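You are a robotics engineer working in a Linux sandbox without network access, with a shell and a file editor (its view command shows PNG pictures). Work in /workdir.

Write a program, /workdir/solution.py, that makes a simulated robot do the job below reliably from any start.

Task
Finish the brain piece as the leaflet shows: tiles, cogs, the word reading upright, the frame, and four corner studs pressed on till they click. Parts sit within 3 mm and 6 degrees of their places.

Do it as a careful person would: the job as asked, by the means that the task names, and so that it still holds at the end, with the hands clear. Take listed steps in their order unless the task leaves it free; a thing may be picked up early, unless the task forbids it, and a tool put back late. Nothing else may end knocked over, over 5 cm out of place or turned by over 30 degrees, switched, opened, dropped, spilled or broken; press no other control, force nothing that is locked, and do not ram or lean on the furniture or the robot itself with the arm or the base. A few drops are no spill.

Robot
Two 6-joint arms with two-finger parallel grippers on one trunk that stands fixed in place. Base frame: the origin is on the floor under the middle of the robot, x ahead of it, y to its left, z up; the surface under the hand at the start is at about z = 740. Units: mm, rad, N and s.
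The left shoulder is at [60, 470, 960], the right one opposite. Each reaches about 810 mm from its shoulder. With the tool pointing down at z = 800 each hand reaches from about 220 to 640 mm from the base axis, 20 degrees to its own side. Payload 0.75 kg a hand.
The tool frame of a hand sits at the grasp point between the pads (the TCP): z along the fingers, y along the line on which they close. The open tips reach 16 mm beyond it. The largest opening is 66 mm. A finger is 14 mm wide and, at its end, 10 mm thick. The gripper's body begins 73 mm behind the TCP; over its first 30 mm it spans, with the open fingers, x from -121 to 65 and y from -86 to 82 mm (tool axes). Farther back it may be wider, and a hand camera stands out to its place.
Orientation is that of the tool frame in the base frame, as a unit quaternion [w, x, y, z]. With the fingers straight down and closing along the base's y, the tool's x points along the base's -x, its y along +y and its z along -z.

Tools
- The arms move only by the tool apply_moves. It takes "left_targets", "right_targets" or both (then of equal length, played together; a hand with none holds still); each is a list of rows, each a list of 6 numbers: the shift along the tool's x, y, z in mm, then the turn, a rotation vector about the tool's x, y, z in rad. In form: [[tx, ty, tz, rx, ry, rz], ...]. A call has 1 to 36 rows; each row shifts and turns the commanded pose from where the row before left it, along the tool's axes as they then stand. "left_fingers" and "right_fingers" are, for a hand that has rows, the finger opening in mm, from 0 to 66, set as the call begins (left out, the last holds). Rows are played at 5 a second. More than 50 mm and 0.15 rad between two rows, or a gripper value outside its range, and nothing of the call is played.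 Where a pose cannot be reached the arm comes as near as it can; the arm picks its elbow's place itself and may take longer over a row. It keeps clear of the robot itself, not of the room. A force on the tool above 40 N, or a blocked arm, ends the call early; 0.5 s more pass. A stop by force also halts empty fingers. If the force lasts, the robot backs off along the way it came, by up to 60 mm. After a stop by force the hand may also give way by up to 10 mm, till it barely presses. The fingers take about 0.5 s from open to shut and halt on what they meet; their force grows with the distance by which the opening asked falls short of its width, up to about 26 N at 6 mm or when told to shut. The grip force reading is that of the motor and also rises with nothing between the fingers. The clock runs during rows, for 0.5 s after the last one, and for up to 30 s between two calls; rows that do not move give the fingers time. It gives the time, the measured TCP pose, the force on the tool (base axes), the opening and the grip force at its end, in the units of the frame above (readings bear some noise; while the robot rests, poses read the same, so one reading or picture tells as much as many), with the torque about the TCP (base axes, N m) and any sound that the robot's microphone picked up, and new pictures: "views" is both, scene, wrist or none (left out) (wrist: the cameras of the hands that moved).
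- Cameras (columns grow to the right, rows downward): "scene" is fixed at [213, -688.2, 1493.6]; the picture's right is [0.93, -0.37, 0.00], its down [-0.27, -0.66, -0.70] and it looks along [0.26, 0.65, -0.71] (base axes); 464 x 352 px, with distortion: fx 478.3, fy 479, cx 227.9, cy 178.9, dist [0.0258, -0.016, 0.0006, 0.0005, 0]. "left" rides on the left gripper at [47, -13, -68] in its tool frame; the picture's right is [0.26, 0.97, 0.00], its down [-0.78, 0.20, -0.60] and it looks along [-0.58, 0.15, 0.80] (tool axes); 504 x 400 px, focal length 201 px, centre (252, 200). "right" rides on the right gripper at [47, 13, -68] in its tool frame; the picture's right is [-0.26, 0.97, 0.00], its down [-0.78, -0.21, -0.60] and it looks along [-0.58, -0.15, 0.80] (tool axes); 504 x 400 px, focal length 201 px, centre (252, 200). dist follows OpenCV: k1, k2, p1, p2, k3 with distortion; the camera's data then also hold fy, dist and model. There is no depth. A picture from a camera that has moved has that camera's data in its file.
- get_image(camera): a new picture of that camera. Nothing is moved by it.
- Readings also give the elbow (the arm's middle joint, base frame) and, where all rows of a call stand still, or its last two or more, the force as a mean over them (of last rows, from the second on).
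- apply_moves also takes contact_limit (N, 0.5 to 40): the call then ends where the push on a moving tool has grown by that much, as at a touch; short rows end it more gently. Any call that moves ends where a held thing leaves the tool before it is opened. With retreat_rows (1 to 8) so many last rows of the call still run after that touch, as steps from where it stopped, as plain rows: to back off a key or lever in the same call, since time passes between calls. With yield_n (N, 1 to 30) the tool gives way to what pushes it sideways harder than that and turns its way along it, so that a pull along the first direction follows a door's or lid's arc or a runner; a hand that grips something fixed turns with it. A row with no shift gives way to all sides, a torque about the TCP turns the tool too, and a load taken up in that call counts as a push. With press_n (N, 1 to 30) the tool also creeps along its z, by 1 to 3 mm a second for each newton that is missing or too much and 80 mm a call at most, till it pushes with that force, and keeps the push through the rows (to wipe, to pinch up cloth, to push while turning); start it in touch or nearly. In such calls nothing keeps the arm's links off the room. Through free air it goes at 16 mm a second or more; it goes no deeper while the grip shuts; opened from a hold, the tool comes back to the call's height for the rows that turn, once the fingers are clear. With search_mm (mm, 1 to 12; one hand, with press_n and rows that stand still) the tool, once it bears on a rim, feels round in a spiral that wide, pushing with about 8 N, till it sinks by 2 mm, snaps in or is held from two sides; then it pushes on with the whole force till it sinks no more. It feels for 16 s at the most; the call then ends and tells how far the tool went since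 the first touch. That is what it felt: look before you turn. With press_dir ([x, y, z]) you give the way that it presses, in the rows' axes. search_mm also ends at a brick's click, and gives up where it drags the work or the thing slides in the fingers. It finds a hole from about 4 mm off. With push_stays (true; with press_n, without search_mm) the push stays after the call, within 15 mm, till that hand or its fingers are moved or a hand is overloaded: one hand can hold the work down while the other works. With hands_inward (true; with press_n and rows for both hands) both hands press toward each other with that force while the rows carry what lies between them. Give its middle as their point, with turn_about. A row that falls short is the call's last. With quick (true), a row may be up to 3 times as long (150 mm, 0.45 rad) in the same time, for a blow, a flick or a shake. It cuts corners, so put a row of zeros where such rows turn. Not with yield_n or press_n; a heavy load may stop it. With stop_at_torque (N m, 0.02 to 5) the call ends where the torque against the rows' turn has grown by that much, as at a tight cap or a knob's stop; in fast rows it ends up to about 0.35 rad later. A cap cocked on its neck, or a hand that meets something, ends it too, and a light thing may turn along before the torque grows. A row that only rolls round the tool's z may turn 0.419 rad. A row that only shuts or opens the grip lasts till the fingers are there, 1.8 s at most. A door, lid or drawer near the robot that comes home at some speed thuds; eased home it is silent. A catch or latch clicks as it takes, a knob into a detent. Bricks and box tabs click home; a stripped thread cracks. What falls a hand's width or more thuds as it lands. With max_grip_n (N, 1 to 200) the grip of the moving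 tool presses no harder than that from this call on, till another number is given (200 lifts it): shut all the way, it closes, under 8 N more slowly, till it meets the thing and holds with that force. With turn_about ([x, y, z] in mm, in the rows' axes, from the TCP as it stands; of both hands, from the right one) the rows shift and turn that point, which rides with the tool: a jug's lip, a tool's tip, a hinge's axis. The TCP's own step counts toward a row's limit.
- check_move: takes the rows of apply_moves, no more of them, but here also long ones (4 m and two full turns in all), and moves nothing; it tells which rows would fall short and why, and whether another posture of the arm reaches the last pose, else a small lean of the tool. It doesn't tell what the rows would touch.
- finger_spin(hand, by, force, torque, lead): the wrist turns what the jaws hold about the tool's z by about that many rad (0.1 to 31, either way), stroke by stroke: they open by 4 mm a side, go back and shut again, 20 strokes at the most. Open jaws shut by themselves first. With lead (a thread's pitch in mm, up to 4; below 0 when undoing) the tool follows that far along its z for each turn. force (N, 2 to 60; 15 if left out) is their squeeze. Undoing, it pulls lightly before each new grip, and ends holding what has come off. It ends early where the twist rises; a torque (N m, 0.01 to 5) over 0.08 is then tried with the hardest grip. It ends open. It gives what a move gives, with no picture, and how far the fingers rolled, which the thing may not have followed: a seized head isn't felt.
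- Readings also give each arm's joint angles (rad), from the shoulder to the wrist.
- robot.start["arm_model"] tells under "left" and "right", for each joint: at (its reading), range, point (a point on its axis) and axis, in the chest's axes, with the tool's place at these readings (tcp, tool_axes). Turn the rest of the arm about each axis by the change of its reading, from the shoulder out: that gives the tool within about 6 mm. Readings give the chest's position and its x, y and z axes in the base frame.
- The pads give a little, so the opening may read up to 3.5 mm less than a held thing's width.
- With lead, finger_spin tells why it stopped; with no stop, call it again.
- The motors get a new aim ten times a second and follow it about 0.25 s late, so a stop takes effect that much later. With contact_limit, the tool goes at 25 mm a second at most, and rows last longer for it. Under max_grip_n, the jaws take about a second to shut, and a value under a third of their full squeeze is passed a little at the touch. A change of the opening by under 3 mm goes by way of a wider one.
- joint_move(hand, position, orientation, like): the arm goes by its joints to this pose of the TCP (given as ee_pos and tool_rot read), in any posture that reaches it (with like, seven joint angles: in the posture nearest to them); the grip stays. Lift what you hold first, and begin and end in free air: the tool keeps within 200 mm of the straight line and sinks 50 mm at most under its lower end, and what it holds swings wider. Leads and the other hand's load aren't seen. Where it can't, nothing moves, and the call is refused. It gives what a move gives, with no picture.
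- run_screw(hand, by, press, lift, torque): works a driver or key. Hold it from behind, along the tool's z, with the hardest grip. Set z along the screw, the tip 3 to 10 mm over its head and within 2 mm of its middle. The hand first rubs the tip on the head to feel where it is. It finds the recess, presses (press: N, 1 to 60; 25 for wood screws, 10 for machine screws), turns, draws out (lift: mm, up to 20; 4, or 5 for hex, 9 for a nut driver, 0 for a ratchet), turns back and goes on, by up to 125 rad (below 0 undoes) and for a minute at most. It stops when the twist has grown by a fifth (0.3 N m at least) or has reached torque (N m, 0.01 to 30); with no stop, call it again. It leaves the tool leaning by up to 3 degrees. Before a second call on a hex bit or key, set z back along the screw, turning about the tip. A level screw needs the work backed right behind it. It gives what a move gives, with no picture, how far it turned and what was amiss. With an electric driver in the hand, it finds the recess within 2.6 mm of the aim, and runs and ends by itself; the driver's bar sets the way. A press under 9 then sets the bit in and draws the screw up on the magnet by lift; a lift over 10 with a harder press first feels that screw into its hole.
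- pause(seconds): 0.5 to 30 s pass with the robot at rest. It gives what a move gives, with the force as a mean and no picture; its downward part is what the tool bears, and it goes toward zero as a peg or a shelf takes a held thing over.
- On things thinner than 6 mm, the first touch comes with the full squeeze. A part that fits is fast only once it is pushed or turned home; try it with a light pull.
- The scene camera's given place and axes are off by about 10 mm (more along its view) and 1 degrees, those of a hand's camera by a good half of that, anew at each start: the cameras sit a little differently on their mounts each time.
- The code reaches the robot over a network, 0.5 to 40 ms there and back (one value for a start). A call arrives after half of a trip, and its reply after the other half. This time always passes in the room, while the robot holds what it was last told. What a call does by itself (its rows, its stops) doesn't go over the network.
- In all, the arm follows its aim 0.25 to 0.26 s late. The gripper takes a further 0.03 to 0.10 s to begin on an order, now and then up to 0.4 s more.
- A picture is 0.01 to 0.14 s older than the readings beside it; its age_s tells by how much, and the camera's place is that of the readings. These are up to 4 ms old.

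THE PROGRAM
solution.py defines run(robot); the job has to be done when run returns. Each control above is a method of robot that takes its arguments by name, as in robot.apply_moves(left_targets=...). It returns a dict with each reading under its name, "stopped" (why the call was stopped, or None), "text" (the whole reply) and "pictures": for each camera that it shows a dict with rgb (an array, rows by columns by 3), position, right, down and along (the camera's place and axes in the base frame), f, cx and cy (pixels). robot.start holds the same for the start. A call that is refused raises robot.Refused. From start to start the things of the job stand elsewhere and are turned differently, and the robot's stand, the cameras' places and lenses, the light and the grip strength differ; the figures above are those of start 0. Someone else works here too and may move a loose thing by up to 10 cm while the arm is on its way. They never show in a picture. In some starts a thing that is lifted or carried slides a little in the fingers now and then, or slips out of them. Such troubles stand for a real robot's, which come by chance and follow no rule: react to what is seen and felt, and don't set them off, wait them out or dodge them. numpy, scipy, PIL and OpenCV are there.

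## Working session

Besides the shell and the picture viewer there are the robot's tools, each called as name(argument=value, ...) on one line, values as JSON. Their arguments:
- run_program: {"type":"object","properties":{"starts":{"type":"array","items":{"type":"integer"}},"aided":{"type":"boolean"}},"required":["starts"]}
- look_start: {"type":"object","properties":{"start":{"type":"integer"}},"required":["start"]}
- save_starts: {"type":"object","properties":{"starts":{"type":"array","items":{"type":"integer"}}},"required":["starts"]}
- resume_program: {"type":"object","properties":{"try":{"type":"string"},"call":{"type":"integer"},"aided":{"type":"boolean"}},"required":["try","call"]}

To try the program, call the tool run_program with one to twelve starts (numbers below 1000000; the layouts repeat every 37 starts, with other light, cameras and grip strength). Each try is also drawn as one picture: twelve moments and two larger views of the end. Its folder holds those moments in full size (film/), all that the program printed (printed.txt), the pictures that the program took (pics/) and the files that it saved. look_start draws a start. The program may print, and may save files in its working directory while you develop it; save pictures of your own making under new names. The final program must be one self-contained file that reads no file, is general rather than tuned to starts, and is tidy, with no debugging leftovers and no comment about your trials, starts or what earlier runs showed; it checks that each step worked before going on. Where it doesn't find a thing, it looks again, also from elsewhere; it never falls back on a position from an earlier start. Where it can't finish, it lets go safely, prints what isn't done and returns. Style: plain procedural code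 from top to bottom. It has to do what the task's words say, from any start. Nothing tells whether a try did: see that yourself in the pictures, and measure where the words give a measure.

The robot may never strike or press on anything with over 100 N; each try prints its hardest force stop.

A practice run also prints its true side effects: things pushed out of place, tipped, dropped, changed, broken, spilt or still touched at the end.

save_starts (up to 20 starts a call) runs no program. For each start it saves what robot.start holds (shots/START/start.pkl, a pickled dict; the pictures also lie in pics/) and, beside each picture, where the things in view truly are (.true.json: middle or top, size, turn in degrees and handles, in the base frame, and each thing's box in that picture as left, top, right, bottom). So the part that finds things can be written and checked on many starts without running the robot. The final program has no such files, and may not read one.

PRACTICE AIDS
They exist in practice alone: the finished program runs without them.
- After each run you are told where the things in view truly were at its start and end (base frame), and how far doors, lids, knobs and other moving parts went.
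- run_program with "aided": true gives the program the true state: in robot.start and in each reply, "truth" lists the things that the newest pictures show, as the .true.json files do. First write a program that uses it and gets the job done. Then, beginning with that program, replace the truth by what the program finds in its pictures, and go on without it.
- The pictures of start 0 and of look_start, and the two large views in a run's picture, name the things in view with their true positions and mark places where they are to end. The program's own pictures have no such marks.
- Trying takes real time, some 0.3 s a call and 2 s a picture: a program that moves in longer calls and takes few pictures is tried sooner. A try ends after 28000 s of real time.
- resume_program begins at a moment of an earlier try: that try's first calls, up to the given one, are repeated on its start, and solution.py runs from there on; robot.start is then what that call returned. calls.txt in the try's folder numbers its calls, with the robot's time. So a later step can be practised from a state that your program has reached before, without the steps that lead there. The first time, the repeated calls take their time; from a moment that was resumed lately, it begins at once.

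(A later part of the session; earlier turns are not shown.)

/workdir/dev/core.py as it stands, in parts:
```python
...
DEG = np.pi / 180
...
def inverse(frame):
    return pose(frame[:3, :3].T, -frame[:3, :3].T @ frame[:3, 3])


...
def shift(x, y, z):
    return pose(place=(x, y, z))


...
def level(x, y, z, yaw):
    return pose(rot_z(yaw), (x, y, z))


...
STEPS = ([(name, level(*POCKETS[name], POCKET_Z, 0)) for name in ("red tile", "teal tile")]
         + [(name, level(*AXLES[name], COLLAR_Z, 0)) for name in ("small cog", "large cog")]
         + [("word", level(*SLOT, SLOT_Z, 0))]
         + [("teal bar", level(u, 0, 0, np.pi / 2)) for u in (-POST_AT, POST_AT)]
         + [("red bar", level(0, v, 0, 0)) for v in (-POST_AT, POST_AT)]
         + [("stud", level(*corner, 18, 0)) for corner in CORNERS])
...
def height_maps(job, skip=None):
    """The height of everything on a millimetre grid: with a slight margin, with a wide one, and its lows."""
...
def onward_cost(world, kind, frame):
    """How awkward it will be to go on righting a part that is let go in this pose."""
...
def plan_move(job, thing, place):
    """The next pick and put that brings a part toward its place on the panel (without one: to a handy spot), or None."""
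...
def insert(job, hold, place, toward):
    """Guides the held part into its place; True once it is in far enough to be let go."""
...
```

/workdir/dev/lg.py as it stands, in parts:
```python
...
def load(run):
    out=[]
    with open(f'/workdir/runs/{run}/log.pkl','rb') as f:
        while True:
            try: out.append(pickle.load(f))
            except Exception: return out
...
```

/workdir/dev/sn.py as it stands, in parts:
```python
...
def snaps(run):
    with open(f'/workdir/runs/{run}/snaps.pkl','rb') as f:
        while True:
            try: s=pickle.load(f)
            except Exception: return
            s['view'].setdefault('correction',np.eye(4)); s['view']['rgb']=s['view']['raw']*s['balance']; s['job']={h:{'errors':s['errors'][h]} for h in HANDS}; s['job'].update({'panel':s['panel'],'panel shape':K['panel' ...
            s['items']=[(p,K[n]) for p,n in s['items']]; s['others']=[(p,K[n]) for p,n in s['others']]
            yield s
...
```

```bash
cd /workdir; cat > dev/t30.py <<'E'
import sys,pickle,time; sys.path.insert(0,'dev'); from core import *
np.set_printoptions(suppress=True,linewidth=200,precision=1)
job=pickle.load(open('runs/018_start30/job10.pkl','rb'))
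S=[]
with open('runs/018_start30/snaps.pkl','rb') as f:
    while True:
        try: S.append(pickle.load(f))
        except Exception: break
job['loose']=[t for t in job['loose'] if np.linalg.norm(t['pose'][:2,3]-[250,136])>30]
for c in (598,620,642,664,686):
    s=[s for s in S if s['call']==c and s['tag']=='inspect'][0]
    th={'kind':job['kinds']['stud'],'pose':s['items'][0][0]}
    world=height_maps(job,th)
    t0=time.time(); pl=plan_move(job,th,STEPS[10][1])
    f=pl['put']@inverse(pl['grasp'])
    print(c,th['pose'][:3,3],'axis',th['pose'][:3,2]*100,'onward %.1f'%onward_cost(world,th['kind'],th['pose']),[ '%.1f'%onward_cost(world,th['kind'],th['pose']@shift(0,0,0) if 0 else shift(*th['pose'][:3,3])@level(0,0,0,a*DEG)@shift(*-th['pose'][:3,3])@th['pose']) for a in (-30,-15,15,30)],pl['hand'],pl['gap'],f[:3,3],f[:3,2]*100,'%.1f'%onward_cost(world,th['kind'],f),'%.1fs'%(time.time()-t0))
print(job['panel'][:3,3],job['board'][0][:3,3])
E
python dev/t30.py
```

```text
598 [250.9 135.7 756.4] axis [   0.    0. -100.] onward 4.6 ['4.6', '4.6', '4.6', '4.6'] left 5 [305.6 126.3 757.7] [-47.  -81.4 -34.2] 4.7 8.7s
620 [307.5 113.9 755.6] axis [-50.1  86.6   0. ] onward inf ['6.0', '6.1', 'inf', 'inf'] left 2.5 [317.9 150.7 755.4] [-50.  -86.6   0. ] 4.6 4.5s
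642 [307.  113.2 755.9] axis [-49.7  86.8   0. ] onward inf ['6.0', '6.1', 'inf', 'inf'] left 2.5 [317.9 150.7 755.4] [-50.  -86.6  -0. ] 4.6 4.5s
664 [306.  116.8 756.2] axis [-50.4  86.4   0. ] onward inf ['6.0', '6.1', 'inf', 'inf'] left 2.5 [317.9 150.7 755.4] [-50.  -86.6  -0. ] 4.6 4.4s
686 [304.5 113.9 756.3] axis [-49.8  86.7   0. ] onward inf ['6.0', '6.1', 'inf', 'inf'] left 2.5 [341.9 174.7 755.4] [-50.  -86.6   0. ] 4.5 4.6s
[359.1 -67.9 756. ] [ 432. -104.  740.]
```

run_program(starts=[30,17,18,21,22,23,25,26,27,29,31,32], aided=true)

```text
start 30: the program ran to its end; ended at 1099 s after 678 calls; force stops 0; side effects: none; picture: runs/019_start30/film.png
truly, at the start (base frame, mm): mounted brain panel middle [360.0, -69.0, 764.0], turned -4.0 degrees; teal flower tile middle [347.0, 110.0, 754.0], turned -13.0 degrees; red flower tile middle [576.0, -141.0, 754.0], turned -136.0 degrees; large cog middle [502.0, 258.0, 750.0], turned 155.0 degrees; small cog middle [381.0, -395.0, 750.0], turned 174.0 degrees; word block middle [519.0, -6.0, 753.0], turned 74.0 degrees; teal frame bar middle [506.0, 168.0, 755.0], turned -1.0 degrees; red frame bar middle [526.0, -446.0, 755.0], turned 145.0 degrees; teal frame bar middle [359.0, 300.0, 754.0], turned 162.0 degrees; red frame bar middle [620.0, -355.0, 753.0], turned -180.0 degrees; corner stud middle [247.0, 140.0, 748.0], turned 28.0 degrees; corner stud middle [562.0, 38.0, 754.0], turned -20.0 degrees; corner stud middle [565.0, -76.0, 754.0], turned 177.0 degrees; corner stud middle [356.0, -323.0, 754.0], turned -106.0 degrees; gray project board middle [428.0, -99.0, 743.0], turned -92.0 degrees; brain piece leaflet middle [712.0, -100.0, 873.0], turned -90.0 degrees
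truly, at the end (base frame, mm): mounted brain panel middle [361.0, -64.0, 764.0], turned -5.0 degrees; teal flower tile middle [402.0, -25.0, 761.0], turned -95.0 degrees; red flower tile middle [399.0, -91.0, 761.0], turned -96.0 degrees; large cog middle [310.0, -106.0, 765.0], turned 113.0 degrees; small cog middle [306.0, -63.0, 765.0], turned -140.0 degrees; word block middle [377.0, -123.0, 758.0], turned -6.0 degrees; teal frame bar middle [273.0, -55.0, 765.0], turned -96.0 degrees; red frame bar middle [370.0, 24.0, 765.0], turned 175.0 degrees; teal frame bar middle [449.0, -71.0, 765.0], turned -96.0 degrees; red frame bar middle [352.0, -152.0, 765.0], turned 175.0 degrees; corner stud middle [282.0, 32.0, 782.0], turned -77.0 degrees; corner stud middle [457.0, 16.0, 782.0], turned -26.0 degrees; corner stud middle [440.0, -160.0, 782.0], turned -173.0 degrees; corner stud middle [265.0, -143.0, 782.0], turned -67.0 degrees; gray project board middle [428.0, -98.0, 743.0], turned -92.0 degrees

start 17: the program ran to its end; ended at 897 s after 551 calls; force stops 0; side effects: none; picture: runs/019_start17/film.png
truly, at the start (base frame, mm): mounted brain panel middle [402.0, 0.0, 764.0], turned -90.0 degrees; teal flower tile middle [304.0, 390.0, 754.0], turned -179.0 degrees; red flower tile middle [393.0, -324.0, 754.0], turned 99.0 degrees; large cog middle [260.0, 285.0, 748.0], turned 153.0 degrees; small cog middle [250.0, 36.0, 744.0], turned 168.0 degrees; word block middle [291.0, -179.0, 753.0], turned 37.0 degrees; teal frame bar middle [553.0, 311.0, 755.0], turned -137.0 degrees; red frame bar middle [507.0, -245.0, 755.0], turned -90.0 degrees; teal frame bar middle [477.0, 454.0, 749.0], turned 0.0 degrees; red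 frame bar middle [565.0, -245.0, 755.0], turned -90.0 degrees; corner stud middle [380.0, 240.0, 754.0], turned -4.0 degrees; corner stud middle [428.0, 332.0, 754.0], turned 29.0 degrees; corner stud middle [699.0, -274.0, 748.0], turned -88.0 degrees; corner stud middle [345.0, -154.0, 754.0], turned 86.0 degrees; gray project board middle [442.0, 0.0, 743.0], turned -90.0 degrees; brain piece leaflet middle [712.0, 0.0, 873.0], turned -90.0 degrees
truly, at the end (base frame, mm): mounted brain panel middle [402.0, 1.0, 764.0], turned -90.0 degrees; teal flower tile middle [446.0, -36.0, 761.0], turned -90.0 degrees; red flower tile middle [379.0, -40.0, 761.0], turned -180.0 degrees; large cog middle [355.0, 48.0, 765.0], turned 121.0 degrees; small cog middle [399.0, 55.0, 765.0], turned 149.0 degrees; word block middle [345.0, -21.0, 758.0], turned -90.0 degrees; teal frame bar middle [402.0, 89.0, 765.0], turned 0.0 degrees; red frame bar middle [314.0, 0.0, 765.0], turned -90.0 degrees; teal frame bar middle [402.0, -88.0, 765.0], turned -180.0 degrees; red frame bar middle [490.0, 1.0, 765.0], turned -90.0 degrees; corner stud middle [314.0, 89.0, 782.0], turned -49.0 degrees; corner stud middle [490.0, 89.0, 782.0], turned 2.0 degrees; corner stud middle [490.0, -87.0, 782.0], turned -73.0 degrees; corner stud middle [314.0, -87.0, 782.0], turned 86.0 degrees; red t-shirt middle [412.0, -750.0, 742.0]

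start 18: the program ran to its end; ended at 909 s after 561 calls; force stops 0; side effects: none; picture: runs/019_start18/film.png
truly, at the start (base frame, mm): mounted brain panel middle [393.0, 25.0, 764.0], turned 179.0 degrees; teal flower tile middle [333.0, 154.0, 754.0], turned -32.0 degrees; red flower tile middle [296.0, -267.0, 748.0], turned -18.0 degrees; large cog middle [510.0, 349.0, 748.0], turned -81.0 degrees; small cog middle [325.0, -128.0, 750.0], turned -140.0 degrees; word block middle [577.0, -108.0, 753.0], turned 95.0 degrees; teal frame bar middle [497.0, 276.0, 755.0], turned 173.0 degrees; red frame bar middle [455.0, -382.0, 755.0], turned 8.0 degrees; teal frame bar middle [632.0, 151.0, 755.0], turned 87.0 degrees; red frame bar middle [610.0, -300.0, 755.0], turned -90.0 degrees; corner stud middle [564.0, 167.0, 754.0], turned -154.0 degrees; corner stud middle [608.0, -169.0, 754.0], turned 71.0 degrees; corner stud middle [362.0, -184.0, 754.0], turned -39.0 degrees; corner stud middle [407.0, -302.0, 754.0], turned -150.0 degrees; gray project board middle [488.0, -54.0, 743.0], turned -90.0 degrees
truly, at the end (base frame, mm): mounted brain panel middle [396.0, 23.0, 764.0], turned 180.0 degrees; teal flower tile middle [358.0, -19.0, 761.0], turned -90.0 degrees; red flower tile middle [355.0, 47.0, 761.0], turned -1.0 degrees; large cog middle [442.0, 70.0, 765.0], turned 152.0 degrees; small cog middle [450.0, 27.0, 765.0], turned 98.0 degrees; word block middle [374.0, 82.0, 758.0], turned 180.0 degrees; teal frame bar middle [308.0, 23.0, 765.0], turned 90.0 degrees; red frame bar middle [395.0, -65.0, 765.0], turned 0.0 degrees; teal frame bar middle [484.0, 22.0, 765.0], turned 90.0 degrees; red frame bar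 middle [396.0, 112.0, 765.0], turned 0.0 degrees; corner stud middle [484.0, 111.0, 782.0], turned 161.0 degrees; corner stud middle [483.0, -65.0, 782.0], turned 86.0 degrees; corner stud middle [308.0, 112.0, 782.0], turned -10.0 degrees; corner stud middle [307.0, -64.0, 782.0], turned -135.0 degrees

start 21: the program ran to its end; ended at 845 s after 533 calls; force stops 0; side effects: none; picture: runs/019_start21/film.png
truly, at the start (base frame, mm): mounted brain panel middle [452.0, 50.0, 764.0], turned -90.0 degrees; teal flower tile middle [310.0, 181.0, 748.0], turned -42.0 degrees; red flower tile middle [462.0, -107.0, 754.0], turned 169.0 degrees; large cog middle [311.0, 15.0, 748.0], turned 5.0 degrees; small cog middle [599.0, -91.0, 750.0], turned -9.0 degrees; word block middle [610.0, -6.0, 753.0], turned 152.0 degrees; teal frame bar middle [508.0, 266.0, 755.0], turned -60.0 degrees; red frame bar middle [557.0, -195.0, 755.0], turned -90.0 degrees; teal frame bar middle [395.0, 356.0, 755.0], turned 83.0 degrees; red frame bar middle [661.0, -271.0, 754.0], turned -129.0 degrees; corner stud middle [628.0, 239.0, 754.0], turned 52.0 degrees; corner stud middle [465.0, 403.0, 754.0], turned -179.0 degrees; corner stud middle [506.0, -259.0, 754.0], turned 151.0 degrees; corner stud middle [395.0, -211.0, 754.0], turned -83.0 degrees; gray project board middle [492.0, 50.0, 743.0], turned -90.0 degrees; red t-shirt middle [462.0, -700.0, 742.0]
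truly, at the end (base frame, mm): mounted brain panel middle [463.0, 48.0, 764.0], turned -90.0 degrees; teal flower tile middle [506.0, 11.0, 761.0], turned 90.0 degrees; red flower tile middle [440.0, 8.0, 761.0], turned -180.0 degrees; large cog middle [416.0, 95.0, 765.0], turned -7.0 degrees; small cog middle [459.0, 103.0, 765.0], turned 11.0 degrees; word block middle [405.0, 27.0, 758.0], turned -90.0 degrees; teal frame bar middle [463.0, 137.0, 765.0], turned -180.0 degrees; red frame bar middle [375.0, 48.0, 765.0], turned -90.0 degrees; teal frame bar middle [463.0, -40.0, 765.0], turned -180.0 degrees; red frame bar middle [551.0, 48.0, 765.0], turned -90.0 degrees; corner stud middle [375.0, 136.0, 782.0], turned 52.0 degrees; corner stud middle [551.0, 136.0, 782.0], turned 151.0 degrees; corner stud middle [551.0, -40.0, 782.0], turned 166.0 degrees; corner stud middle [375.0, -40.0, 782.0], turned -68.0 degrees; red t-shirt middle [462.0, -700.0, 742.0]

start 22: the program ran to its end; ended at 1030 s after 602 calls; force stops 0; side effects: none; picture: runs/019_start22/film.png
truly, at the start (base frame, mm): mounted brain panel middle [402.0, 47.0, 764.0], turned -179.0 degrees; teal flower tile middle [591.0, 168.0, 754.0], turned -42.0 degrees; red flower tile middle [375.0, -174.0, 754.0], turned 170.0 degrees; large cog middle [389.0, 410.0, 750.0], turned 158.0 degrees; small cog middle [701.0, -217.0, 744.0], turned -29.0 degrees; word block middle [434.0, 208.0, 753.0], turned -175.0 degrees; teal frame bar middle [508.0, 325.0, 755.0], turned -3.0 degrees; red frame bar middle [494.0, -288.0, 755.0], turned 99.0 degrees; teal frame bar middle [432.0, 260.0, 755.0], turned -175.0 degrees; red frame bar middle [588.0, -74.0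, 755.0], turned 94.0 degrees; corner stud middle [538.0, 177.0, 754.0], turned 148.0 degrees; corner stud middle [508.0, 418.0, 754.0], turned -30.0 degrees; corner stud middle [328.0, -277.0, 754.0], turned 174.0 degrees; corner stud middle [567.0, 57.0, 754.0], turned 43.0 degrees; gray project board middle [471.0, 31.0, 743.0], turned -89.0 degrees
truly, at the end (base frame, mm): mounted brain panel middle [404.0, 41.0, 764.0], turned -178.0 degrees; teal flower tile middle [368.0, -3.0, 761.0], turned -88.0 degrees; red flower tile middle [363.0, 63.0, 761.0], turned -179.0 degrees; large cog middle [449.0, 90.0, 765.0], turned 127.0 degrees; small cog middle [459.0, 47.0, 765.0], turned -4.0 degrees; word block middle [380.0, 98.0, 758.0], turned -178.0 degrees; teal frame bar middle [316.0, 39.0, 765.0], turned -88.0 degrees; red frame bar middle [407.0, -47.0, 765.0], turned 2.0 degrees; teal frame bar middle [492.0, 44.0, 765.0], turned 92.0 degrees; red frame bar middle [401.0, 130.0, 765.0], turned 2.0 degrees; corner stud middle [313.0, 127.0, 782.0], turned -73.0 degrees; corner stud middle [318.0, -49.0, 782.0], turned -139.0 degrees; corner stud middle [494.0, -44.0, 782.0], turned 43.0 degrees; red t-shirt middle [462.0, -700.0, 742.0]

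start 23: the program ran to its end; ended at 948 s after 578 calls; force stops 0; side effects: none; picture: runs/019_start23/film.png
truly, at the start (base frame, mm): mounted brain panel middle [402.0, -100.0, 764.0], turned -90.0 degrees; teal flower tile middle [574.0, -45.0, 754.0], turned 171.0 degrees; red flower tile middle [384.0, -395.0, 754.0], turned 69.0 degrees; large cog middle [435.0, 104.0, 750.0], turned 160.0 degrees; small cog middle [451.0, -413.0, 750.0], turned -47.0 degrees; word block middle [536.0, 68.0, 753.0], turned -47.0 degrees; teal frame bar middle [358.0, 340.0, 749.0], turned -11.0 degrees; red frame bar middle [507.0, -345.0, 755.0], turned -90.0 degrees; teal frame bar middle [585.0, 174.0, 755.0], turned 14.0 degrees; red frame bar middle [634.0, -383.0, 753.0], turned -26.0 degrees; corner stud middle [312.0, 34.0, 754.0], turned 106.0 degrees; corner stud middle [450.0, 34.0, 754.0], turned -10.0 degrees; corner stud middle [342.0, -350.0, 754.0], turned -21.0 degrees; corner stud middle [371.0, -310.0, 754.0], turned -33.0 degrees; gray project board middle [442.0, -100.0, 743.0], turned -90.0 degrees; brain piece leaflet middle [712.0, -100.0, 873.0], turned -90.0 degrees
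truly, at the end (base frame, mm): mounted brain panel middle [407.0, -99.0, 764.0], turned -89.0 degrees; teal flower tile middle [451.0, -136.0, 761.0], turned -179.0 degrees; red flower tile middle [385.0, -140.0, 761.0], turned -179.0 degrees; large cog middle [359.0, -53.0, 765.0], turned 173.0 degrees; small cog middle [402.0, -45.0, 765.0], turned -10.0 degrees; word block middle [350.0, -122.0, 758.0], turned -88.0 degrees; teal frame bar middle [409.0, -187.0, 765.0], turned -179.0 degrees; red frame bar middle [319.0, -101.0, 765.0], turned -89.0 degrees; teal frame bar middle [405.0, -11.0, 765.0], turned 1.0 degrees; red frame bar middle [495.0, -98.0, 765.0], turned 91.0 degrees; corner stud middle [318.0, -13.0, 782.0], turned 91.0 degrees; corner stud middle [494.0, -10.0, 782.0], turned -38.0 degrees; corner stud middle [497.0, -186.0, 782.0], turned 55.0 degrees; corner stud middle [321.0, -189.0, 782.0], turned 44.0 degrees; gray project board middle [442.0, -100.0, 743.0], turned -90.0 degrees
truly, parts that move: door lever turns from 0 (shut) to 40 (open) degrees: -0 at the start, -0 to -0 on the way, -0 at the end

start 25: the program ran to its end; ended at 993 s after 591 calls; force stops 0; side effects: none; picture: runs/019_start25/film.png
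truly, at the start (base frame, mm): mounted brain panel middle [452.0, -50.0, 764.0], turned -90.0 degrees; teal flower tile middle [300.0, 12.0, 748.0], turned -85.0 degrees; red flower tile middle [434.0, -218.0, 754.0], turned -7.0 degrees; large cog middle [435.0, 91.0, 750.0], turned -92.0 degrees; small cog middle [735.0, -311.0, 744.0], turned -90.0 degrees; word block middle [418.0, -321.0, 753.0], turned 22.0 degrees; teal frame bar middle [521.0, 186.0, 755.0], turned -3.0 degrees; red frame bar middle [529.0, -376.0, 755.0], turned -100.0 degrees; teal frame bar middle [563.0, 262.0, 755.0], turned -3.0 degrees; red frame bar middle [615.0, -295.0, 755.0], turned -90.0 degrees; corner stud middle [614.0, 397.0, 748.0], turned -123.0 degrees; corner stud middle [631.0, 75.0, 754.0], turned 17.0 degrees; corner stud middle [631.0, -168.0, 754.0], turned 72.0 degrees; corner stud middle [593.0, -150.0, 754.0], turned -101.0 degrees; gray project board middle [492.0, -50.0, 743.0], turned -90.0 degrees; brain piece leaflet middle [762.0, -50.0, 873.0], turned -90.0 degrees
truly, at the end (base frame, mm): mounted brain panel middle [459.0, -47.0, 764.0], turned -89.0 degrees; teal flower tile middle [502.0, -84.0, 761.0], turned -179.0 degrees; red flower tile middle [436.0, -88.0, 761.0], turned 91.0 degrees; large cog middle [411.0, 0.0, 765.0], turned -78.0 degrees; small cog middle [454.0, 9.0, 765.0], turned -102.0 degrees; word block middle [401.0, -69.0, 758.0], turned -89.0 degrees; teal frame bar middle [458.0, 41.0, 765.0], turned -179.0 degrees; red frame bar middle [546.0, -46.0, 765.0], turned -89.0 degrees; teal frame bar middle [459.0, -135.0, 765.0], turned -180.0 degrees; red frame bar middle [370.0, -47.0, 765.0], turned -89.0 degrees; corner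 stud middle [548.0, -134.0, 782.0], turned 147.0 degrees; corner stud middle [370.0, 41.0, 782.0], turned -103.0 degrees; corner stud middle [372.0, -135.0, 782.0], turned 88.0 degrees; corner stud middle [546.0, 42.0, 782.0], turned -39.0 degrees
truly, parts that move: door lever turns from 0 (shut) to 40 (open) degrees: -0 at the start, -0 to -0 on the way, -0 at the end

start 26: the program ran to its end; ended at 914 s after 549 calls; force stops 0; side effects: none; picture: runs/019_start26/film.png
truly, at the start (base frame, mm): mounted brain panel middle [452.0, -50.0, 764.0], turned -90.0 degrees; teal flower tile middle [295.0, -157.0, 748.0], turned -148.0 degrees; red flower tile middle [469.0, -373.0, 754.0], turned 33.0 degrees; large cog middle [507.0, 163.0, 750.0], turned -11.0 degrees; small cog middle [352.0, -282.0, 750.0], turned -21.0 degrees; word block middle [602.0, -77.0, 753.0], turned -62.0 degrees; teal frame bar middle [472.0, 245.0, 755.0], turned 0.0 degrees; red frame bar middle [557.0, -295.0, 755.0], turned -90.0 degrees; teal frame bar middle [461.0, 393.0, 749.0], turned 20.0 degrees; red frame bar middle [696.0, -330.0, 753.0], turned 24.0 degrees; corner stud middle [304.0, 60.0, 748.0], turned 10.0 degrees; corner stud middle [319.0, 3.0, 748.0], turned -55.0 degrees; corner stud middle [517.0, -347.0, 754.0], turned -155.0 degrees; corner stud middle [521.0, -296.0, 754.0], turned -88.0 degrees; gray project board middle [492.0, -50.0, 743.0], turned -90.0 degrees
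truly, at the end (base frame, mm): mounted brain panel middle [458.0, -49.0, 764.0], turned -90.0 degrees; teal flower tile middle [501.0, -86.0, 761.0], turned -179.0 degrees; red flower tile middle [435.0, -90.0, 761.0], turned 90.0 degrees; large cog middle [410.0, -3.0, 765.0], turned -1.0 degrees; small cog middle [454.0, 6.0, 765.0], turned 0.0 degrees; word block middle [401.0, -71.0, 758.0], turned -90.0 degrees; teal frame bar middle [457.0, 39.0, 765.0], turned 1.0 degrees; red frame bar middle [370.0, -50.0, 765.0], turned -90.0 degrees; teal frame bar middle [458.0, -137.0, 765.0], turned -180.0 degrees; red frame bar middle [547.0, -48.0, 765.0], turned 90.0 degrees; corner stud middle [545.0, 40.0, 782.0], turned 25.0 degrees; corner stud middle [369.0, 39.0, 782.0], turned -100.0 degrees; corner stud middle [371.0, -137.0, 782.0], turned -124.0 degrees; corner stud middle [547.0, -136.0, 782.0], turned -79.0 degrees

start 27: the program crashed; ended at 478 s after 279 calls; force stops 0; side effects: none; picture: runs/019_start27/film.png
truly, at the start (base frame, mm): mounted brain panel middle [452.0, -100.0, 764.0], turned -90.0 degrees; teal flower tile middle [618.0, 35.0, 754.0], turned -85.0 degrees; red flower tile middle [560.0, -399.0, 754.0], turned 62.0 degrees; large cog middle [538.0, 121.0, 750.0], turned 158.0 degrees; small cog middle [501.0, -387.0, 750.0], turned 145.0 degrees; word block middle [497.0, -228.0, 753.0], turned -9.0 degrees; teal frame bar middle [304.0, 155.0, 749.0], turned 92.0 degrees; red frame bar middle [472.0, -324.0, 755.0], turned -179.0 degrees; teal frame bar middle [576.0, 243.0, 755.0], turned 43.0 degrees; red frame bar middle [615.0, -345.0, 755.0], turned -90.0 degrees; corner stud middle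 [357.0, 84.0, 754.0], turned 56.0 degrees; corner stud middle [433.0, 70.0, 754.0], turned -92.0 degrees; corner stud middle [303.0, -41.0, 748.0], turned -102.0 degrees; corner stud middle [439.0, -256.0, 754.0], turned -10.0 degrees; gray project board middle [492.0, -100.0, 743.0], turned -90.0 degrees
truly, at the end (base frame, mm): mounted brain panel middle [455.0, -99.0, 764.0], turned -90.0 degrees; teal flower tile middle [498.0, -135.0, 761.0], turned 0.0 degrees; red flower tile middle [432.0, -140.0, 761.0], turned 90.0 degrees; large cog middle [408.0, -52.0, 765.0], turned 164.0 degrees; small cog middle [450.0, -44.0, 765.0], turned 179.0 degrees; word block middle [397.0, -122.0, 758.0], turned -89.0 degrees; teal frame bar middle [500.0, 71.0, 755.0], turned 149.0 degrees; red frame bar middle [472.0, -324.0, 755.0], turned -179.0 degrees; teal frame bar middle [576.0, 243.0, 755.0], turned 43.0 degrees; red frame bar middle [615.0, -345.0, 755.0], turned -90.0 degrees; corner stud middle [357.0, 84.0, 754.0], turned 56.0 degrees; corner stud middle [433.0, 70.0, 754.0], turned -92.0 degrees; corner stud middle [303.0, -41.0, 748.0], turned -102.0 degrees; corner stud middle [439.0, -256.0, 754.0], turned -10.0 degrees; gray project board middle [492.0, -100.0, 743.0], turned -90.0 degrees; brain piece leaflet middle [762.0, -100.0, 873.0], turned -90.0 degrees
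Traceback (most recent call last):
  File "solution.py", line 2040, in run
    if not do_step(job, name, place):
           ~~~~~~~^^^^^^^^^^^^^^^^^^
  File "solution.py", line 2004, in do_step
    plan = (thing.pop("measured", False) or inspect(job, thing)) and plan_move(job, thing, place)
                                                                     ~~~~~~~~~^^^^^^^^^^^^^^^^^^^
  File "solution.py", line 1537, in plan_move
    plan = plan_set_down(job, world, thing, rest, table, picks, TIPPING_TURNS)
  File "solution.py", line 1509, in plan_set_down
    total += min(onward_cost(world, kind, frame), 50)
                 ~~~~~~~~~~~^^^^^^^^^^^^^^^^^^^^
  File "solution.py", line 1483, in onward_cost
    table = grasp_table(kind, rest)
  File "solution.py", line 1397, in grasp_table
    return dict(table, tools=np.array([level(0, 0, 0, turn * 2 * np.pi / turns) @ table["tools"] for turn in range(turns)]))
                                                                                  ~~~~~^^^^^^^^^
KeyError: 'tools'

start 29: the program ran to its end; ended at 1059 s after 662 calls; force stops 0; side effects: none; picture: runs/019_start29/film.png
truly, at the start (base frame, mm): mounted brain panel middle [391.0, 0.0, 764.0], turned 94.0 degrees; teal flower tile middle [621.0, 345.0, 754.0], turned -116.0 degrees; red flower tile middle [313.0, -221.0, 748.0], turned -59.0 degrees; large cog middle [575.0, 277.0, 750.0], turned -139.0 degrees; small cog middle [493.0, -137.0, 750.0], turned -169.0 degrees; word block middle [607.0, 124.0, 753.0], turned 8.0 degrees; teal frame bar middle [472.0, 345.0, 755.0], turned 0.0 degrees; red frame bar middle [455.0, -284.0, 755.0], turned -28.0 degrees; teal frame bar middle [455.0, 444.0, 755.0], turned -151.0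 degrees; red frame bar middle [619.0, -293.0, 755.0], turned 85.0 degrees; corner stud middle [325.0, 187.0, 751.0], turned -128.0 degrees; corner stud middle [477.0, 268.0, 754.0], turned 85.0 degrees; corner stud middle [580.0, 28.0, 754.0], turned 14.0 degrees; corner stud middle [352.0, -177.0, 754.0], turned -123.0 degrees; gray project board middle [492.0, 50.0, 743.0], turned -90.0 degrees; brain piece leaflet middle [762.0, 50.0, 873.0], turned -90.0 degrees
truly, at the end (base frame, mm): mounted brain panel middle [392.0, 0.0, 764.0], turned 94.0 degrees; teal flower tile middle [347.0, 35.0, 761.0], turned -176.0 degrees; red flower tile middle [413.0, 41.0, 761.0], turned 4.0 degrees; large cog middle [442.0, -45.0, 765.0], turned -142.0 degrees; small cog middle [399.0, -55.0, 765.0], turned -152.0 degrees; word block middle [449.0, 25.0, 758.0], turned 94.0 degrees; teal frame bar middle [397.0, -88.0, 765.0], turned -176.0 degrees; red frame bar middle [479.0, 6.0, 765.0], turned 93.0 degrees; teal frame bar middle [386.0, 88.0, 765.0], turned -176.0 degrees; red frame bar middle [304.0, -5.0, 765.0], turned 93.0 degrees; corner stud middle [298.0, 82.0, 782.0], turned -172.0 degrees; corner stud middle [474.0, 93.0, 782.0], turned 43.0 degrees; corner stud middle [485.0, -83.0, 782.0], turned 3.0 degrees; corner stud middle [309.0, -94.0, 782.0], turned -90.0 degrees; red t-shirt middle [462.0, -700.0, 742.0]

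start 31: the program ran to its end; ended at 984 s after 589 calls; force stops 0; side effects: none; picture: runs/019_start31/film.png
truly, at the start (base frame, mm): mounted brain panel middle [391.0, -138.0, 764.0], turned -1.0 degrees; teal flower tile middle [516.0, 293.0, 748.0], turned 110.0 degrees; red flower tile middle [340.0, -323.0, 754.0], turned 154.0 degrees; large cog middle [398.0, 313.0, 744.0], turned 85.0 degrees; small cog middle [386.0, -332.0, 750.0], turned 53.0 degrees; word block middle [434.0, 31.0, 753.0], turned -144.0 degrees; teal frame bar middle [472.0, 145.0, 755.0], turned 0.0 degrees; red frame bar middle [478.0, -491.0, 755.0], turned -42.0 degrees; teal frame bar middle [472.0, 200.0, 755.0], turned 0.0 degrees; red frame bar middle [615.0, -395.0, 755.0], turned -90.0 degrees; corner stud middle [302.0, 36.0, 748.0], turned 142.0 degrees; corner stud middle [301.0, 142.0, 748.0], turned -80.0 degrees; corner stud middle [552.0, -121.0, 754.0], turned 29.0 degrees; corner stud middle [574.0, -243.0, 754.0], turned -178.0 degrees; gray project board middle [492.0, -150.0, 743.0], turned -90.0 degrees
truly, at the end (base frame, mm): mounted brain panel middle [390.0, -137.0, 764.0], turned -2.0 degrees; teal flower tile middle [428.0, -95.0, 761.0], turned 88.0 degrees; red flower tile middle [429.0, -161.0, 761.0], turned 88.0 degrees; large cog middle [342.0, -183.0, 765.0], turned -170.0 degrees; small cog middle [335.0, -140.0, 765.0], turned 71.0 degrees; word block middle [411.0, -195.0, 758.0], turned -2.0 degrees; teal frame bar middle [302.0, -135.0, 765.0], turned -92.0 degrees; red frame bar middle [387.0, -225.0, 765.0], turned -2.0 degrees; teal frame bar middle [478.0, -139.0, 765.0], turned -92.0 degrees;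 red frame bar middle [393.0, -48.0, 765.0], turned 178.0 degrees; corner stud middle [299.0, -222.0, 782.0], turned 125.0 degrees; corner stud middle [304.0, -46.0, 782.0], turned -81.0 degrees; corner stud middle [480.0, -51.0, 782.0], turned 42.0 degrees; corner stud middle [475.0, -227.0, 782.0], turned -163.0 degrees; gray project board middle [492.0, -150.0, 743.0], turned -90.0 degrees

start 32: the program ran to its end; ended at 1164 s after 699 calls; force stops 0; side effects: none; picture: runs/019_start32/film.png
truly, at the start (base frame, mm): mounted brain panel middle [452.0, -50.0, 764.0], turned -90.0 degrees; teal flower tile middle [369.0, 156.0, 754.0], turned 21.0 degrees; red flower tile middle [568.0, -209.0, 754.0], turned 154.0 degrees; large cog middle [474.0, 211.0, 750.0], turned -174.0 degrees; small cog middle [294.0, -128.0, 744.0], turned 44.0 degrees; word block middle [651.0, 200.0, 753.0], turned 24.0 degrees; teal frame bar middle [345.0, 281.0, 755.0], turned 64.0 degrees; red frame bar middle [529.0, -354.0, 755.0], turned 115.0 degrees; teal frame bar middle [549.0, 335.0, 755.0], turned 166.0 degrees; red frame bar middle [609.0, -355.0, 755.0], turned 91.0 degrees; corner stud middle [634.0, 61.0, 754.0], turned -153.0 degrees; corner stud middle [558.0, 140.0, 754.0], turned 80.0 degrees; corner stud middle [436.0, -287.0, 754.0], turned 163.0 degrees; corner stud middle [318.0, -212.0, 748.0], turned -23.0 degrees; gray project board middle [492.0, -50.0, 743.0], turned -90.0 degrees; brain piece leaflet middle [767.0, -52.0, 873.0], turned -91.0 degrees
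truly, at the end (base frame, mm): mounted brain panel middle [453.0, -50.0, 764.0], turned -89.0 degrees; teal flower tile middle [495.0, -87.0, 761.0], turned 1.0 degrees; red flower tile middle [429.0, -90.0, 761.0], turned -179.0 degrees; large cog middle [405.0, -4.0, 765.0], turned -179.0 degrees; small cog middle [448.0, 5.0, 765.0], turned 22.0 degrees; word block middle [395.0, -72.0, 758.0], turned -89.0 degrees; teal frame bar middle [451.0, 38.0, 765.0], turned -179.0 degrees; red frame bar middle [364.0, -51.0, 765.0], turned -89.0 degrees; teal frame bar middle [453.0, -138.0, 765.0], turned 1.0 degrees; red frame bar middle [541.0, -49.0, 765.0], turned 91.0 degrees; corner stud middle [540.0, 39.0, 782.0], turned 169.0 degrees; corner stud middle [364.0, 37.0, 782.0], turned 37.0 degrees; corner stud middle [541.0, -137.0, 782.0], turned 172.0 degrees; corner stud middle [365.0, -139.0, 782.0], turned -67.0 degrees
The right arm was stopped: stopped in row 6 (right hand): the held thing left the tool; the commanded pose is now the measured one
```

```bash
cd /workdir; for s in 30 17 18 21 22 23 25 26 27 29 31 32; do echo "== $s: $(grep -c SETBACK runs/019_start$s/notes.txt) $(grep END runs/019_start$s/notes.txt | cut -c1-24) | $(grep 'STEP\|STOPPED\|SETBACK\|FALLEN\|NO PLAN\|SHORT\|STALLED\|regripped\|pop\|REFUSED\|OUT OF\|MAKE' runs/019_start$s/notes.txt | sed 's/|[0-9]*|[0-9]* */:/' | cut -c1-40 | awk '/STEP/{s=$2; next} {printf "[%s]%s; ", s, $0}')"; done; awk -F'|' '$1>=225' runs/019_start27/notes.txt | grep -v '    lower\|    feel\|travel' | cut -c1-200
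```

```text
== 30: 1 678|1099|1479 END 13 [[- | [7]392:SETBACK 1; 
== 17: 2 551|897|1136 END 13 [[-3 | [6]277:STALLED; [10]433:SETBACK 1; [10]435:SETBACK 2; 
== 18: 0 561|909|1191 END 13 [[-3 | 
== 21: 0 533|845|1100 END 13 [[-4 | [10]463:SHORT  row 1 (row 1: the arm can't t; 
== 22: 3 602|1030|1348 END 13 [[- | [4]177:SETBACK 1; [4]197:SETBACK 2; [4]217:SETBACK 3; 
== 23: 1 578|948|1243 END 13 [[-2 | [7]311:SETBACK 1; [10]510:SHORT  row 1 (row 1: the arm can't t; 
== 25: 2 591|993|1258 END 13 [[-2 | [5]210:SETBACK 1; [5]212:SETBACK 2; [10]489:SHORT  row 1 (row 1: the arm can't t; [12]585:SHORT  row 1 (row 1: the arm can't t; 
== 26: 2 549|914|1185 END 13 [[-4 | [11]464:SETBACK 1; [11]466:SETBACK 2; 
== 27: 1  | [5]277:SETBACK 1; 
== 29: 4 662|1059|1375 END 13 [[- | [12]561:SETBACK 1; [12]584:SETBACK 2; [12]607:SETBACK 3; [12]630:SETBACK 4; 
== 31: 2 589|984|1244 END 13 [[-5 | [1]63:SETBACK 1; [1]65:SETBACK 2; 
== 32: 4 699|1164|1565 END 13 [[- | [4]222:SETBACK 1; [8]482:STOPPED stopped in row 6 (right hand; [8]482:OUT OF REACH False; [8]482:FALLEN [ 613.44 -354.46  775.83]; [8]482:SETBACK 1; [10]564:SETBACK 1; [10]566:SETBACK 2; 
232|396|530   closed w 14.6 of 16.0 [ 0.6  -0.49  0.52] 27.0
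233|398|532   held 0.72 n 109 w 14.6 [ 2.03 -1.56 -0.17] [-0.49 -1.1   0.28]
234|403|538   held 0.78 n 111 w 14.6 [-0.54  1.25  1.1 ] [ 1.54  1.05 -2.14]
234|403|538   panel 1.00 n 55 [ 0.05  0.03 -0.11] [ 0.08 -0.07 -0.09] [457.49 -98.98]
235|406|541   held 0.77 n 111 w 14.6 [-0.17  0.34  0.03] [ 0.1   0.07 -0.31]
235|406|542   panel 0.95 n 80 [0.09 0.27 0.05] [ 0.07 -0.1  -0.09] [457.67 -98.88]
247|416|552   held 0.89 n 85 w 14.6 [0.19 2.65 0.02] [ 1.04  0.11 -1.77]
247|416|552   close 0.96 n 49 [0.17 0.37 0.11]
247|416|552   left 3.8 tilt 2.3 [-0.61 -0.23  2.48]
251|428|566   panel 0.87 n 595 [ 2.35  0.49 -0.13] [ 0.14 -0.05  0.61] [460.03 -97.97]
251|428|567   check 0.97 n 220 True lift 0.7 [0.54 0.54 0.53 0.73 0.21 0.07] [0.96 0.59 0.97 0.97 0.97]
251|428|569 STEP 5 teal bar
255|439|583   inspect teal bar True 0.83 [307.41 155.38 749.36] tilt 0 yaw 93 False
255|439|584   plan left final True gap 5 rough False tip 0 lean 10 10 reach 351 587 [431.4  -10.37 780.52]
256|445|590   hover 0.84 n 98 [ 0.84 -1.82 -0.86] [ 0.09 -0.01  0.09]
257|447|592   hover 0.74 n 87 [ 0.2  -1.12  0.04] [ 0.04 -0.2  -0.03]
265|453|598   closed w 22.7 of 24.0 [ 0.71 -0.08 -0.04] 27.3
266|454|600   held 0.85 n 78 w 22.7 [-0.21  0.    0.2 ] [ 0.24  0.16 -1.17]
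267|460|606   held 0.95 n 76 w 22.7 [ 0.01  0.19 -0.03] [ 0.3  -0.06 -0.06]
267|460|606   panel 1.00 n 9 [0.06 0.   0.01] [ 0. -0.  0.] [460.1  -97.97]
268|464|612   held 0.88 n 77 w 22.7 [ 0.32 -0.21  0.01] [ 0.07 -0.06 -0.02]
277|473|622   SETBACK 1
279|478|631   inspect teal bar True 0.85 [498.21  75.7  755.87] tilt 180 yaw 150 False
```

```bash
cd /workdir; cat src/65_recognise.py; python dev/sn.py 019_start27 267 279 inspect,panel 170 1.2 4
```

```text
# ---------------------------------------------------------------- telling how a part lies

LEAST_MATCH = 0.45
CUBE_TURNS = np.round(Rotation.create_group("O").as_matrix())


def about_middle(kind, rot):
    """The pose, in a part's frame, that turns it about its middle."""
    middle = UP * kind["size"][2] / 2
    return pose(rot, middle - rot @ middle)


def ways_to_lie(thing):
    """Groups of like turns in which a spotted part may rest."""
    name, yaw = thing["kind"]["name"], yaw_of(thing["pose"])
    if name == "stud":
        return [[np.eye(3)], [rot_x(np.pi)], [rot_z(turn * DEG) @ rot_x(np.pi / 2) for turn in range(0, 360, 15)]]
    if "bar" in name:
        return [[rot_z(yaw + turn * DEG) @ rot_x(roll * DEG) for turn in (-3, 0, 3) for roll in (0, 90, 180, 270)]]
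    if name == "word":
        return [[rot_z(yaw + turn * DEG) for turn in range(-15, 16, 5)]]
    return [[rot_z(turn * DEG) for turn in (range(0, 90, 10) if "tile" in name else range(0, 40, 7))]]


def gap_under(job, kind, frame):
    corners = carry(frame, kind["corners"])
    return (corners[:, 2] - ground_at(job, *corners[:, :2].T)).min()


def likely_poses(job, thing, rots, tilts):
    """Poses on the ground about where a part was spotted, in each turn and tilted by each rotation vector."""
    kind, middle = thing["kind"], middle_of(thing)
    rots = [cv2.Rodrigues(tilt)[0] @ rot for rot, tilt in product(rots, tilts)]
    frames = [pose(rot, middle - rot @ UP * kind["size"][2] / 2) for rot in rots]
    return [shift(0, 0, -gap_under(job, kind, frame)) @ frame for frame in frames]


def credit(job, kind, fit, sights):
    """A fit's match; a stud's outline says little, so its hole, its footing and being upright count too."""
    if kind["name"] != "stud":
        return fit["match"]
    hole, gap = mark_match(kind, fit["pose"], sights), gap_under(job, kind, fit["pose"])
    return (fit["match"] + (0 if hole is None else 0.4 * (hole - 0.15)) - 0.04 * max(abs(gap) - 2, 0)
            - 0.08 * (fit["pose"][2, 2] < 0.7))


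def marked_side(kind, frame, sights):
    """Of the poses in which a block's outline looks the same, that which best fits the mark seen or not seen."""
    best = (-np.inf, frame)
    for rot in CUBE_TURNS:
        if abs(abs(rot) @ kind["size"] - kind["size"]).max() < 2:
            other = frame @ about_middle(kind, rot)
            score = mark_match(kind, other, sights)
            if score is None:
                score = 0.25 if other[2, 2] < -0.5 else 0.3
            best = max(best, (score, other), key=lambda pair: pair[0])
    return best[1]


def slope_under(job, thing):
    """The axis about which a step in the ground may tilt a part; zero on flat ground."""
    corners = carry(thing["pose"], thing["kind"]["corners"])[:, :2]
    away = corners - corners.mean(0)
    ground = ground_at(job, *(corners + 4 * unit(away)).T)
    uphill = np.linalg.lstsq(away, ground - ground.mean(), rcond=None)[0]
    return unit(np.array([uphill[1], -uphill[0], 0])) * (np.ptp(ground) > 0)


def recognise(job, thing, views):
    """Measures a spotted part's pose in close views; False if they don't show it."""
    kind, sights, ways = thing["kind"], [sight_of(job, view, built(job)) for view in views], ways_to_lie(thing)
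    stiffness = held_to([4, 4, 3] + [(1.5 if kind["name"] == "stud" else 4) * DEG] * 3)
    fits = [locate(kind, likely_poses(job, thing, rots, [np.zeros(3)]), shift_grid(12, 1.5), sights, stiffness, 6)
            for rots in ways]
    fit = flat = max(fits, key=lambda fit: credit(job, kind, fit, sights))
    thing["pose"] = fit["pose"] if fit["match"] > LEAST_MATCH else thing["pose"]
    axis, most = slope_under(job, thing), min(35 * DEG, 10 / kind["size"][0] + 2 * DEG)
    if axis.any() or fit["match"] < LEAST_MATCH + 0.1:
        tilts = np.outer([0.3, 0.55, 0.7, 0.85, 1], axis * most) if axis.any() else ring((0, 0), most * 0.6, 0, 6)
        other = locate(kind, likely_poses(job, thing, ways[0], tilts), shift_grid(10, 1.5, (-3, 0, 3)), sights, stiffness, 6)
        fits.append(other)  #DBG
        if credit(job, kind, other, sights) > credit(job, kind, flat, sights) + (0.01 if axis.any() else 0.08):
            fit = other
    thing["why"] = [(round(f["match"], 2), round(credit(job, kind, f, sights), 2), round(gap_under(job, kind, f["pose"]), 1)) for f in fits]  #DBG
    thing["pose"], thing["match"] = fit["pose"], fit["match"]
    if kind["mark"] and kind["turns"] != ROUND:
        thing["pose"] = marked_side(kind, fit["pose"], sights)
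    if kind["turns"] == ROUND and abs(fit["pose"][2, 2]) < 0.5:
        thing["pose"] = fit["pose"] @ level(0, 0, 0, np.arctan2(fit["pose"][2, 1], fit["pose"][2, 0]))
    uneven, rest = slope_under(job, thing).any(), resting_frame(thing)
    resting = thing["pose"] @ rest
    if tilt_of(resting) < 8 * DEG and (not uneven or kind["name"] == "stud") and fit is flat:
        thing["pose"] = level(*resting[:3, 3], yaw_of(resting)) @ inverse(rest)
    thing["askew"] = kind["name"] == "stud" and fit is not flat and not thing.get("laid")
    return fit["match"] > LEAST_MATCH


3
```

View /workdir/dev/a.png

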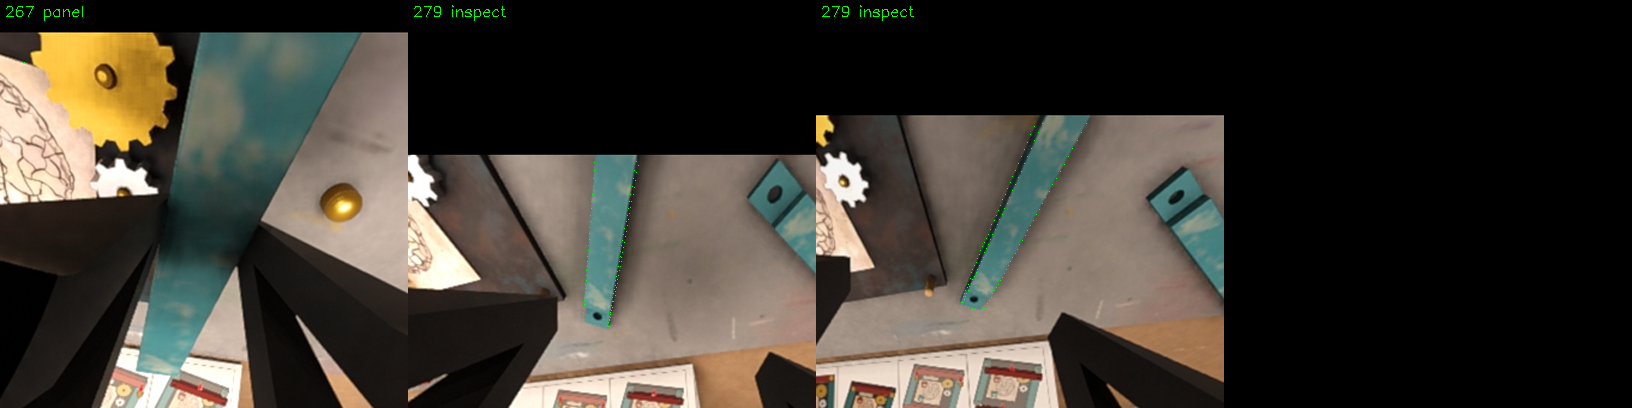

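```bash
cd /workdir; f(){ awk -F'|' -v a=$2 -v b=$3 '$1>=a && $1<=b' runs/019_start$1/notes.txt | grep -v '    lower\|    feel\|travel\|ASTRAY' | cut -c1-170; echo; }; f 22 162 222; f 29 545 640
```

```text
163|292|424   held 0.86 n 67 w 45.3 [ 0.08 -0.07  0.11] [ 0.05 -0.02 -0.14]
163|292|424   close 0.99 n 101 [-0.01 -0.35  0.52]
163|292|424   left 8.5 tilt 0.5 [ 0.63 -0.3   8.45]
168|296|431   held 0.84 n 53 w 45.3 [ 0.09  0.01 -0.  ] [-0.01  0.01 -0.01]
168|296|431   close 0.99 n 88 [ 0.15 -0.09 -0.02]
168|296|431   left 0.4 tilt 0.6 [ 0.52 -0.37  0.39]
173|305|441   panel 0.86 n 514 [0.03 0.25 0.25] [0.06 0.04 0.02] [405.14  45.09]
173|305|443   check 0.88 n 112 True lift 0.6 [ 0.62 -0.37  0.52 -0.42 -0.91 -0.  ] [0.88 0.48 0.88 0.88 0.52 0.88 0.88 0.52 0.88 0.88 0.54 0.88 0.88 0.46 0.88]
173|305|443 STEP 4 word
177|316|458   inspect word False 0.44 [ 414.05 -474.28  744.18] tilt 100 yaw -0 False
177|316|458   SETBACK 1
195|367|498   panel 0.93 n 582 [-0.31 -0.4  -0.28] [ 0.01  0.04 -0.04] [404.92  44.66]
195|367|505 SURVEY [404.92  44.66] -178.91758498322395 [('teal bar', '0.93', 512, 322), ('teal bar', '0.86', 436, 258), ('red bar', '0.87', 496, -290), ('red bar', '0.66'
197|377|519   inspect word False 0.37 [ 476.2  -474.43  745.1 ] tilt 90 yaw -0 False
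197|377|519   SETBACK 2
215|429|568   panel 0.94 n 715 [ 0.14  0.28 -0.06] [ 0.04 -0.01 -0.01] [405.04  44.85]
215|429|582 SURVEY [405.04  44.85] -178.9263311020174 [('teal bar', '0.93', 512, 322), ('teal bar', '0.80', 436, 258), ('red bar', '0.86', 496, -290), ('red bar', '0.61',
217|439|597   inspect word False 0.35 [ 499.85 -474.88  748.19] tilt 90 yaw -1 False
217|439|597   SETBACK 3

550|880|1151   closed w 18.2 of 19.0 [-0.07 -0.21 -0.25] 32.9
551|882|1154   held 0.60 n 23 w 18.2 [ 0.05 -0.27  0.13] [-0.41  0.25 -0.13]
552|885|1158   held 0.59 n 23 w 18.2 [-0.02 -0.05  0.08] [-0.05  0.1   0.08]
552|885|1159   panel slid? 0.00 -> 0.34
552|885|1159   panel 0.34 n 67 [ 6.83 21.48 -0.08] [-0.08  0.05 -7.19] [389.46  12.61]
553|890|1166   held 0.67 n 23 w 18.2 [-0.29 -0.18  1.73] [-0.24 -0.16  0.32]
561|898|1173   SETBACK 1
563|903|1180   inspect stud True 0.75 [300.89 143.67 747.6 ] tilt 0 yaw 0 False
563|903|1181   plan left final True gap 5 rough False tip 0 lean 10 10 reach 446 485 [306.63  83.07 794.8 ]
564|908|1186   hover 0.88 n 36 [ 0.2   0.45 -0.26] [-0.01 -0.04  0.08]
565|909|1188   hover 0.79 n 36 [ 1.07  0.05 -0.26] [-0.    0.02 -0.2 ]
573|916|1194   closed w 17.1 of 19.0 [ 0.65  0.08 -0.85] 32.6
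574|917|1196   held 0.71 n 21 w 17.1 [ 0.38 -0.11 -1.86] [-0.27  0.24  0.01]
575|922|1202   held 0.73 n 21 w 17.1 [-0.02 -0.14  0.3 ] [-0.08  0.15  0.05]
575|922|1203   panel slid? 0.00 -> 0.26
575|922|1203   panel 0.26 n 53 [ 7.52 22.46 -0.15] [-0.11  0.09 -7.29] [389.91  13.43]
576|927|1209   held 0.74 n 21 w 17.1 [-0.22 -0.3   1.7 ] [-0.24 -0.11  0.35]
584|935|1219   SETBACK 2
586|940|1229   inspect stud True 0.78 [301.23 142.89 748.46] tilt 0 yaw 1 False
586|940|1229   plan left final True gap 5 rough False tip 0 lean 15 15 reach 465 498 [307.92  82.8  794.67]
587|944|1233   hover 0.88 n 36 [ 0.08 -0.23 -0.7 ] [ 0.03 -0.06 -0.24]
588|946|1235   hover 0.77 n 36 [0.33 0.56 0.72] [-0.    0.01  0.01]
596|952|1242   closed w 17.0 of 19.0 [-0.46 -0.82  0.09] 33.1
597|954|1244   held 0.77 n 21 w 17.0 [-0.41 -0.08  1.7 ] [-0.3   0.18  0.01]
598|958|1250   held 0.70 n 21 w 17.0 [-0.34 -0.17  1.26] [ 0.14 -0.04  0.33]
598|958|1250   panel slid? 0.00 -> 0.13
598|958|1250   panel 0.00 n 0 [0. 0. 0.] [0. 0. 0.] [393.3    1.42]
599|963|1257   held 0.76 n 20 w 17.0 [-0.69 -0.24  2.69] [-0.42 -0.07  0.28]
607|972|1267   SETBACK 3
609|977|1274   inspect stud True 0.78 [301.37 143.81 747.12] tilt 0 yaw -0 False
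609|977|1275   plan left final True gap 5 rough False tip 0 lean 10 10 reach 446 485 [306.63  83.07 794.8 ]
610|982|1279   hover 0.85 n 36 [0.17 0.68 0.05] [-0.01 -0.01  0.06]
611|984|1282   hover 0.80 n 36 [ 0.53  0.01 -0.18] [ 0.02  0.01 -0.07]
619|991|1288   closed w 17.2 of 19.0 [-0.1  -0.97  0.64] 32.7
620|992|1291   held 0.76 n 21 w 17.2 [ 0.03 -0.21  0.02] [-0.75  0.29 -0.17]
621|996|1295   held 0.70 n 21 w 17.2 [-0.06 -0.09  0.4 ] [-0.2   0.12  0.11]
621|996|1296   panel slid? 0.00 -> 0.27
621|996|1296   panel 0.27 n 52 [ 6.65 21.45 -0.28] [-0.14  0.06 -7.11] [389.39  12.65]
622|1002|1303   held 0.76 n 20 w 17.2 [-0.21 -0.2   1.72] [-0.16 -0.05  0.19]
630|1010|1313   SETBACK 4
632|1016|1321   inspect stud True 0.79 [301.3  144.22 747.31] tilt 0 yaw 0 False
632|1016|1321   plan left final True gap 5 rough False tip 0 lean 5 5 reach 428 478 [303.19  80.25 797.81]
633|1021|1327   hover 0.84 n 36 [ 0.41  0.24 -0.4 ] [ 0.   -0.02 -0.02]
634|1022|1329   hover 0.73 n 36 [ 0.5   0.12 -0.43] [-0.02  0.03  0.18]
```

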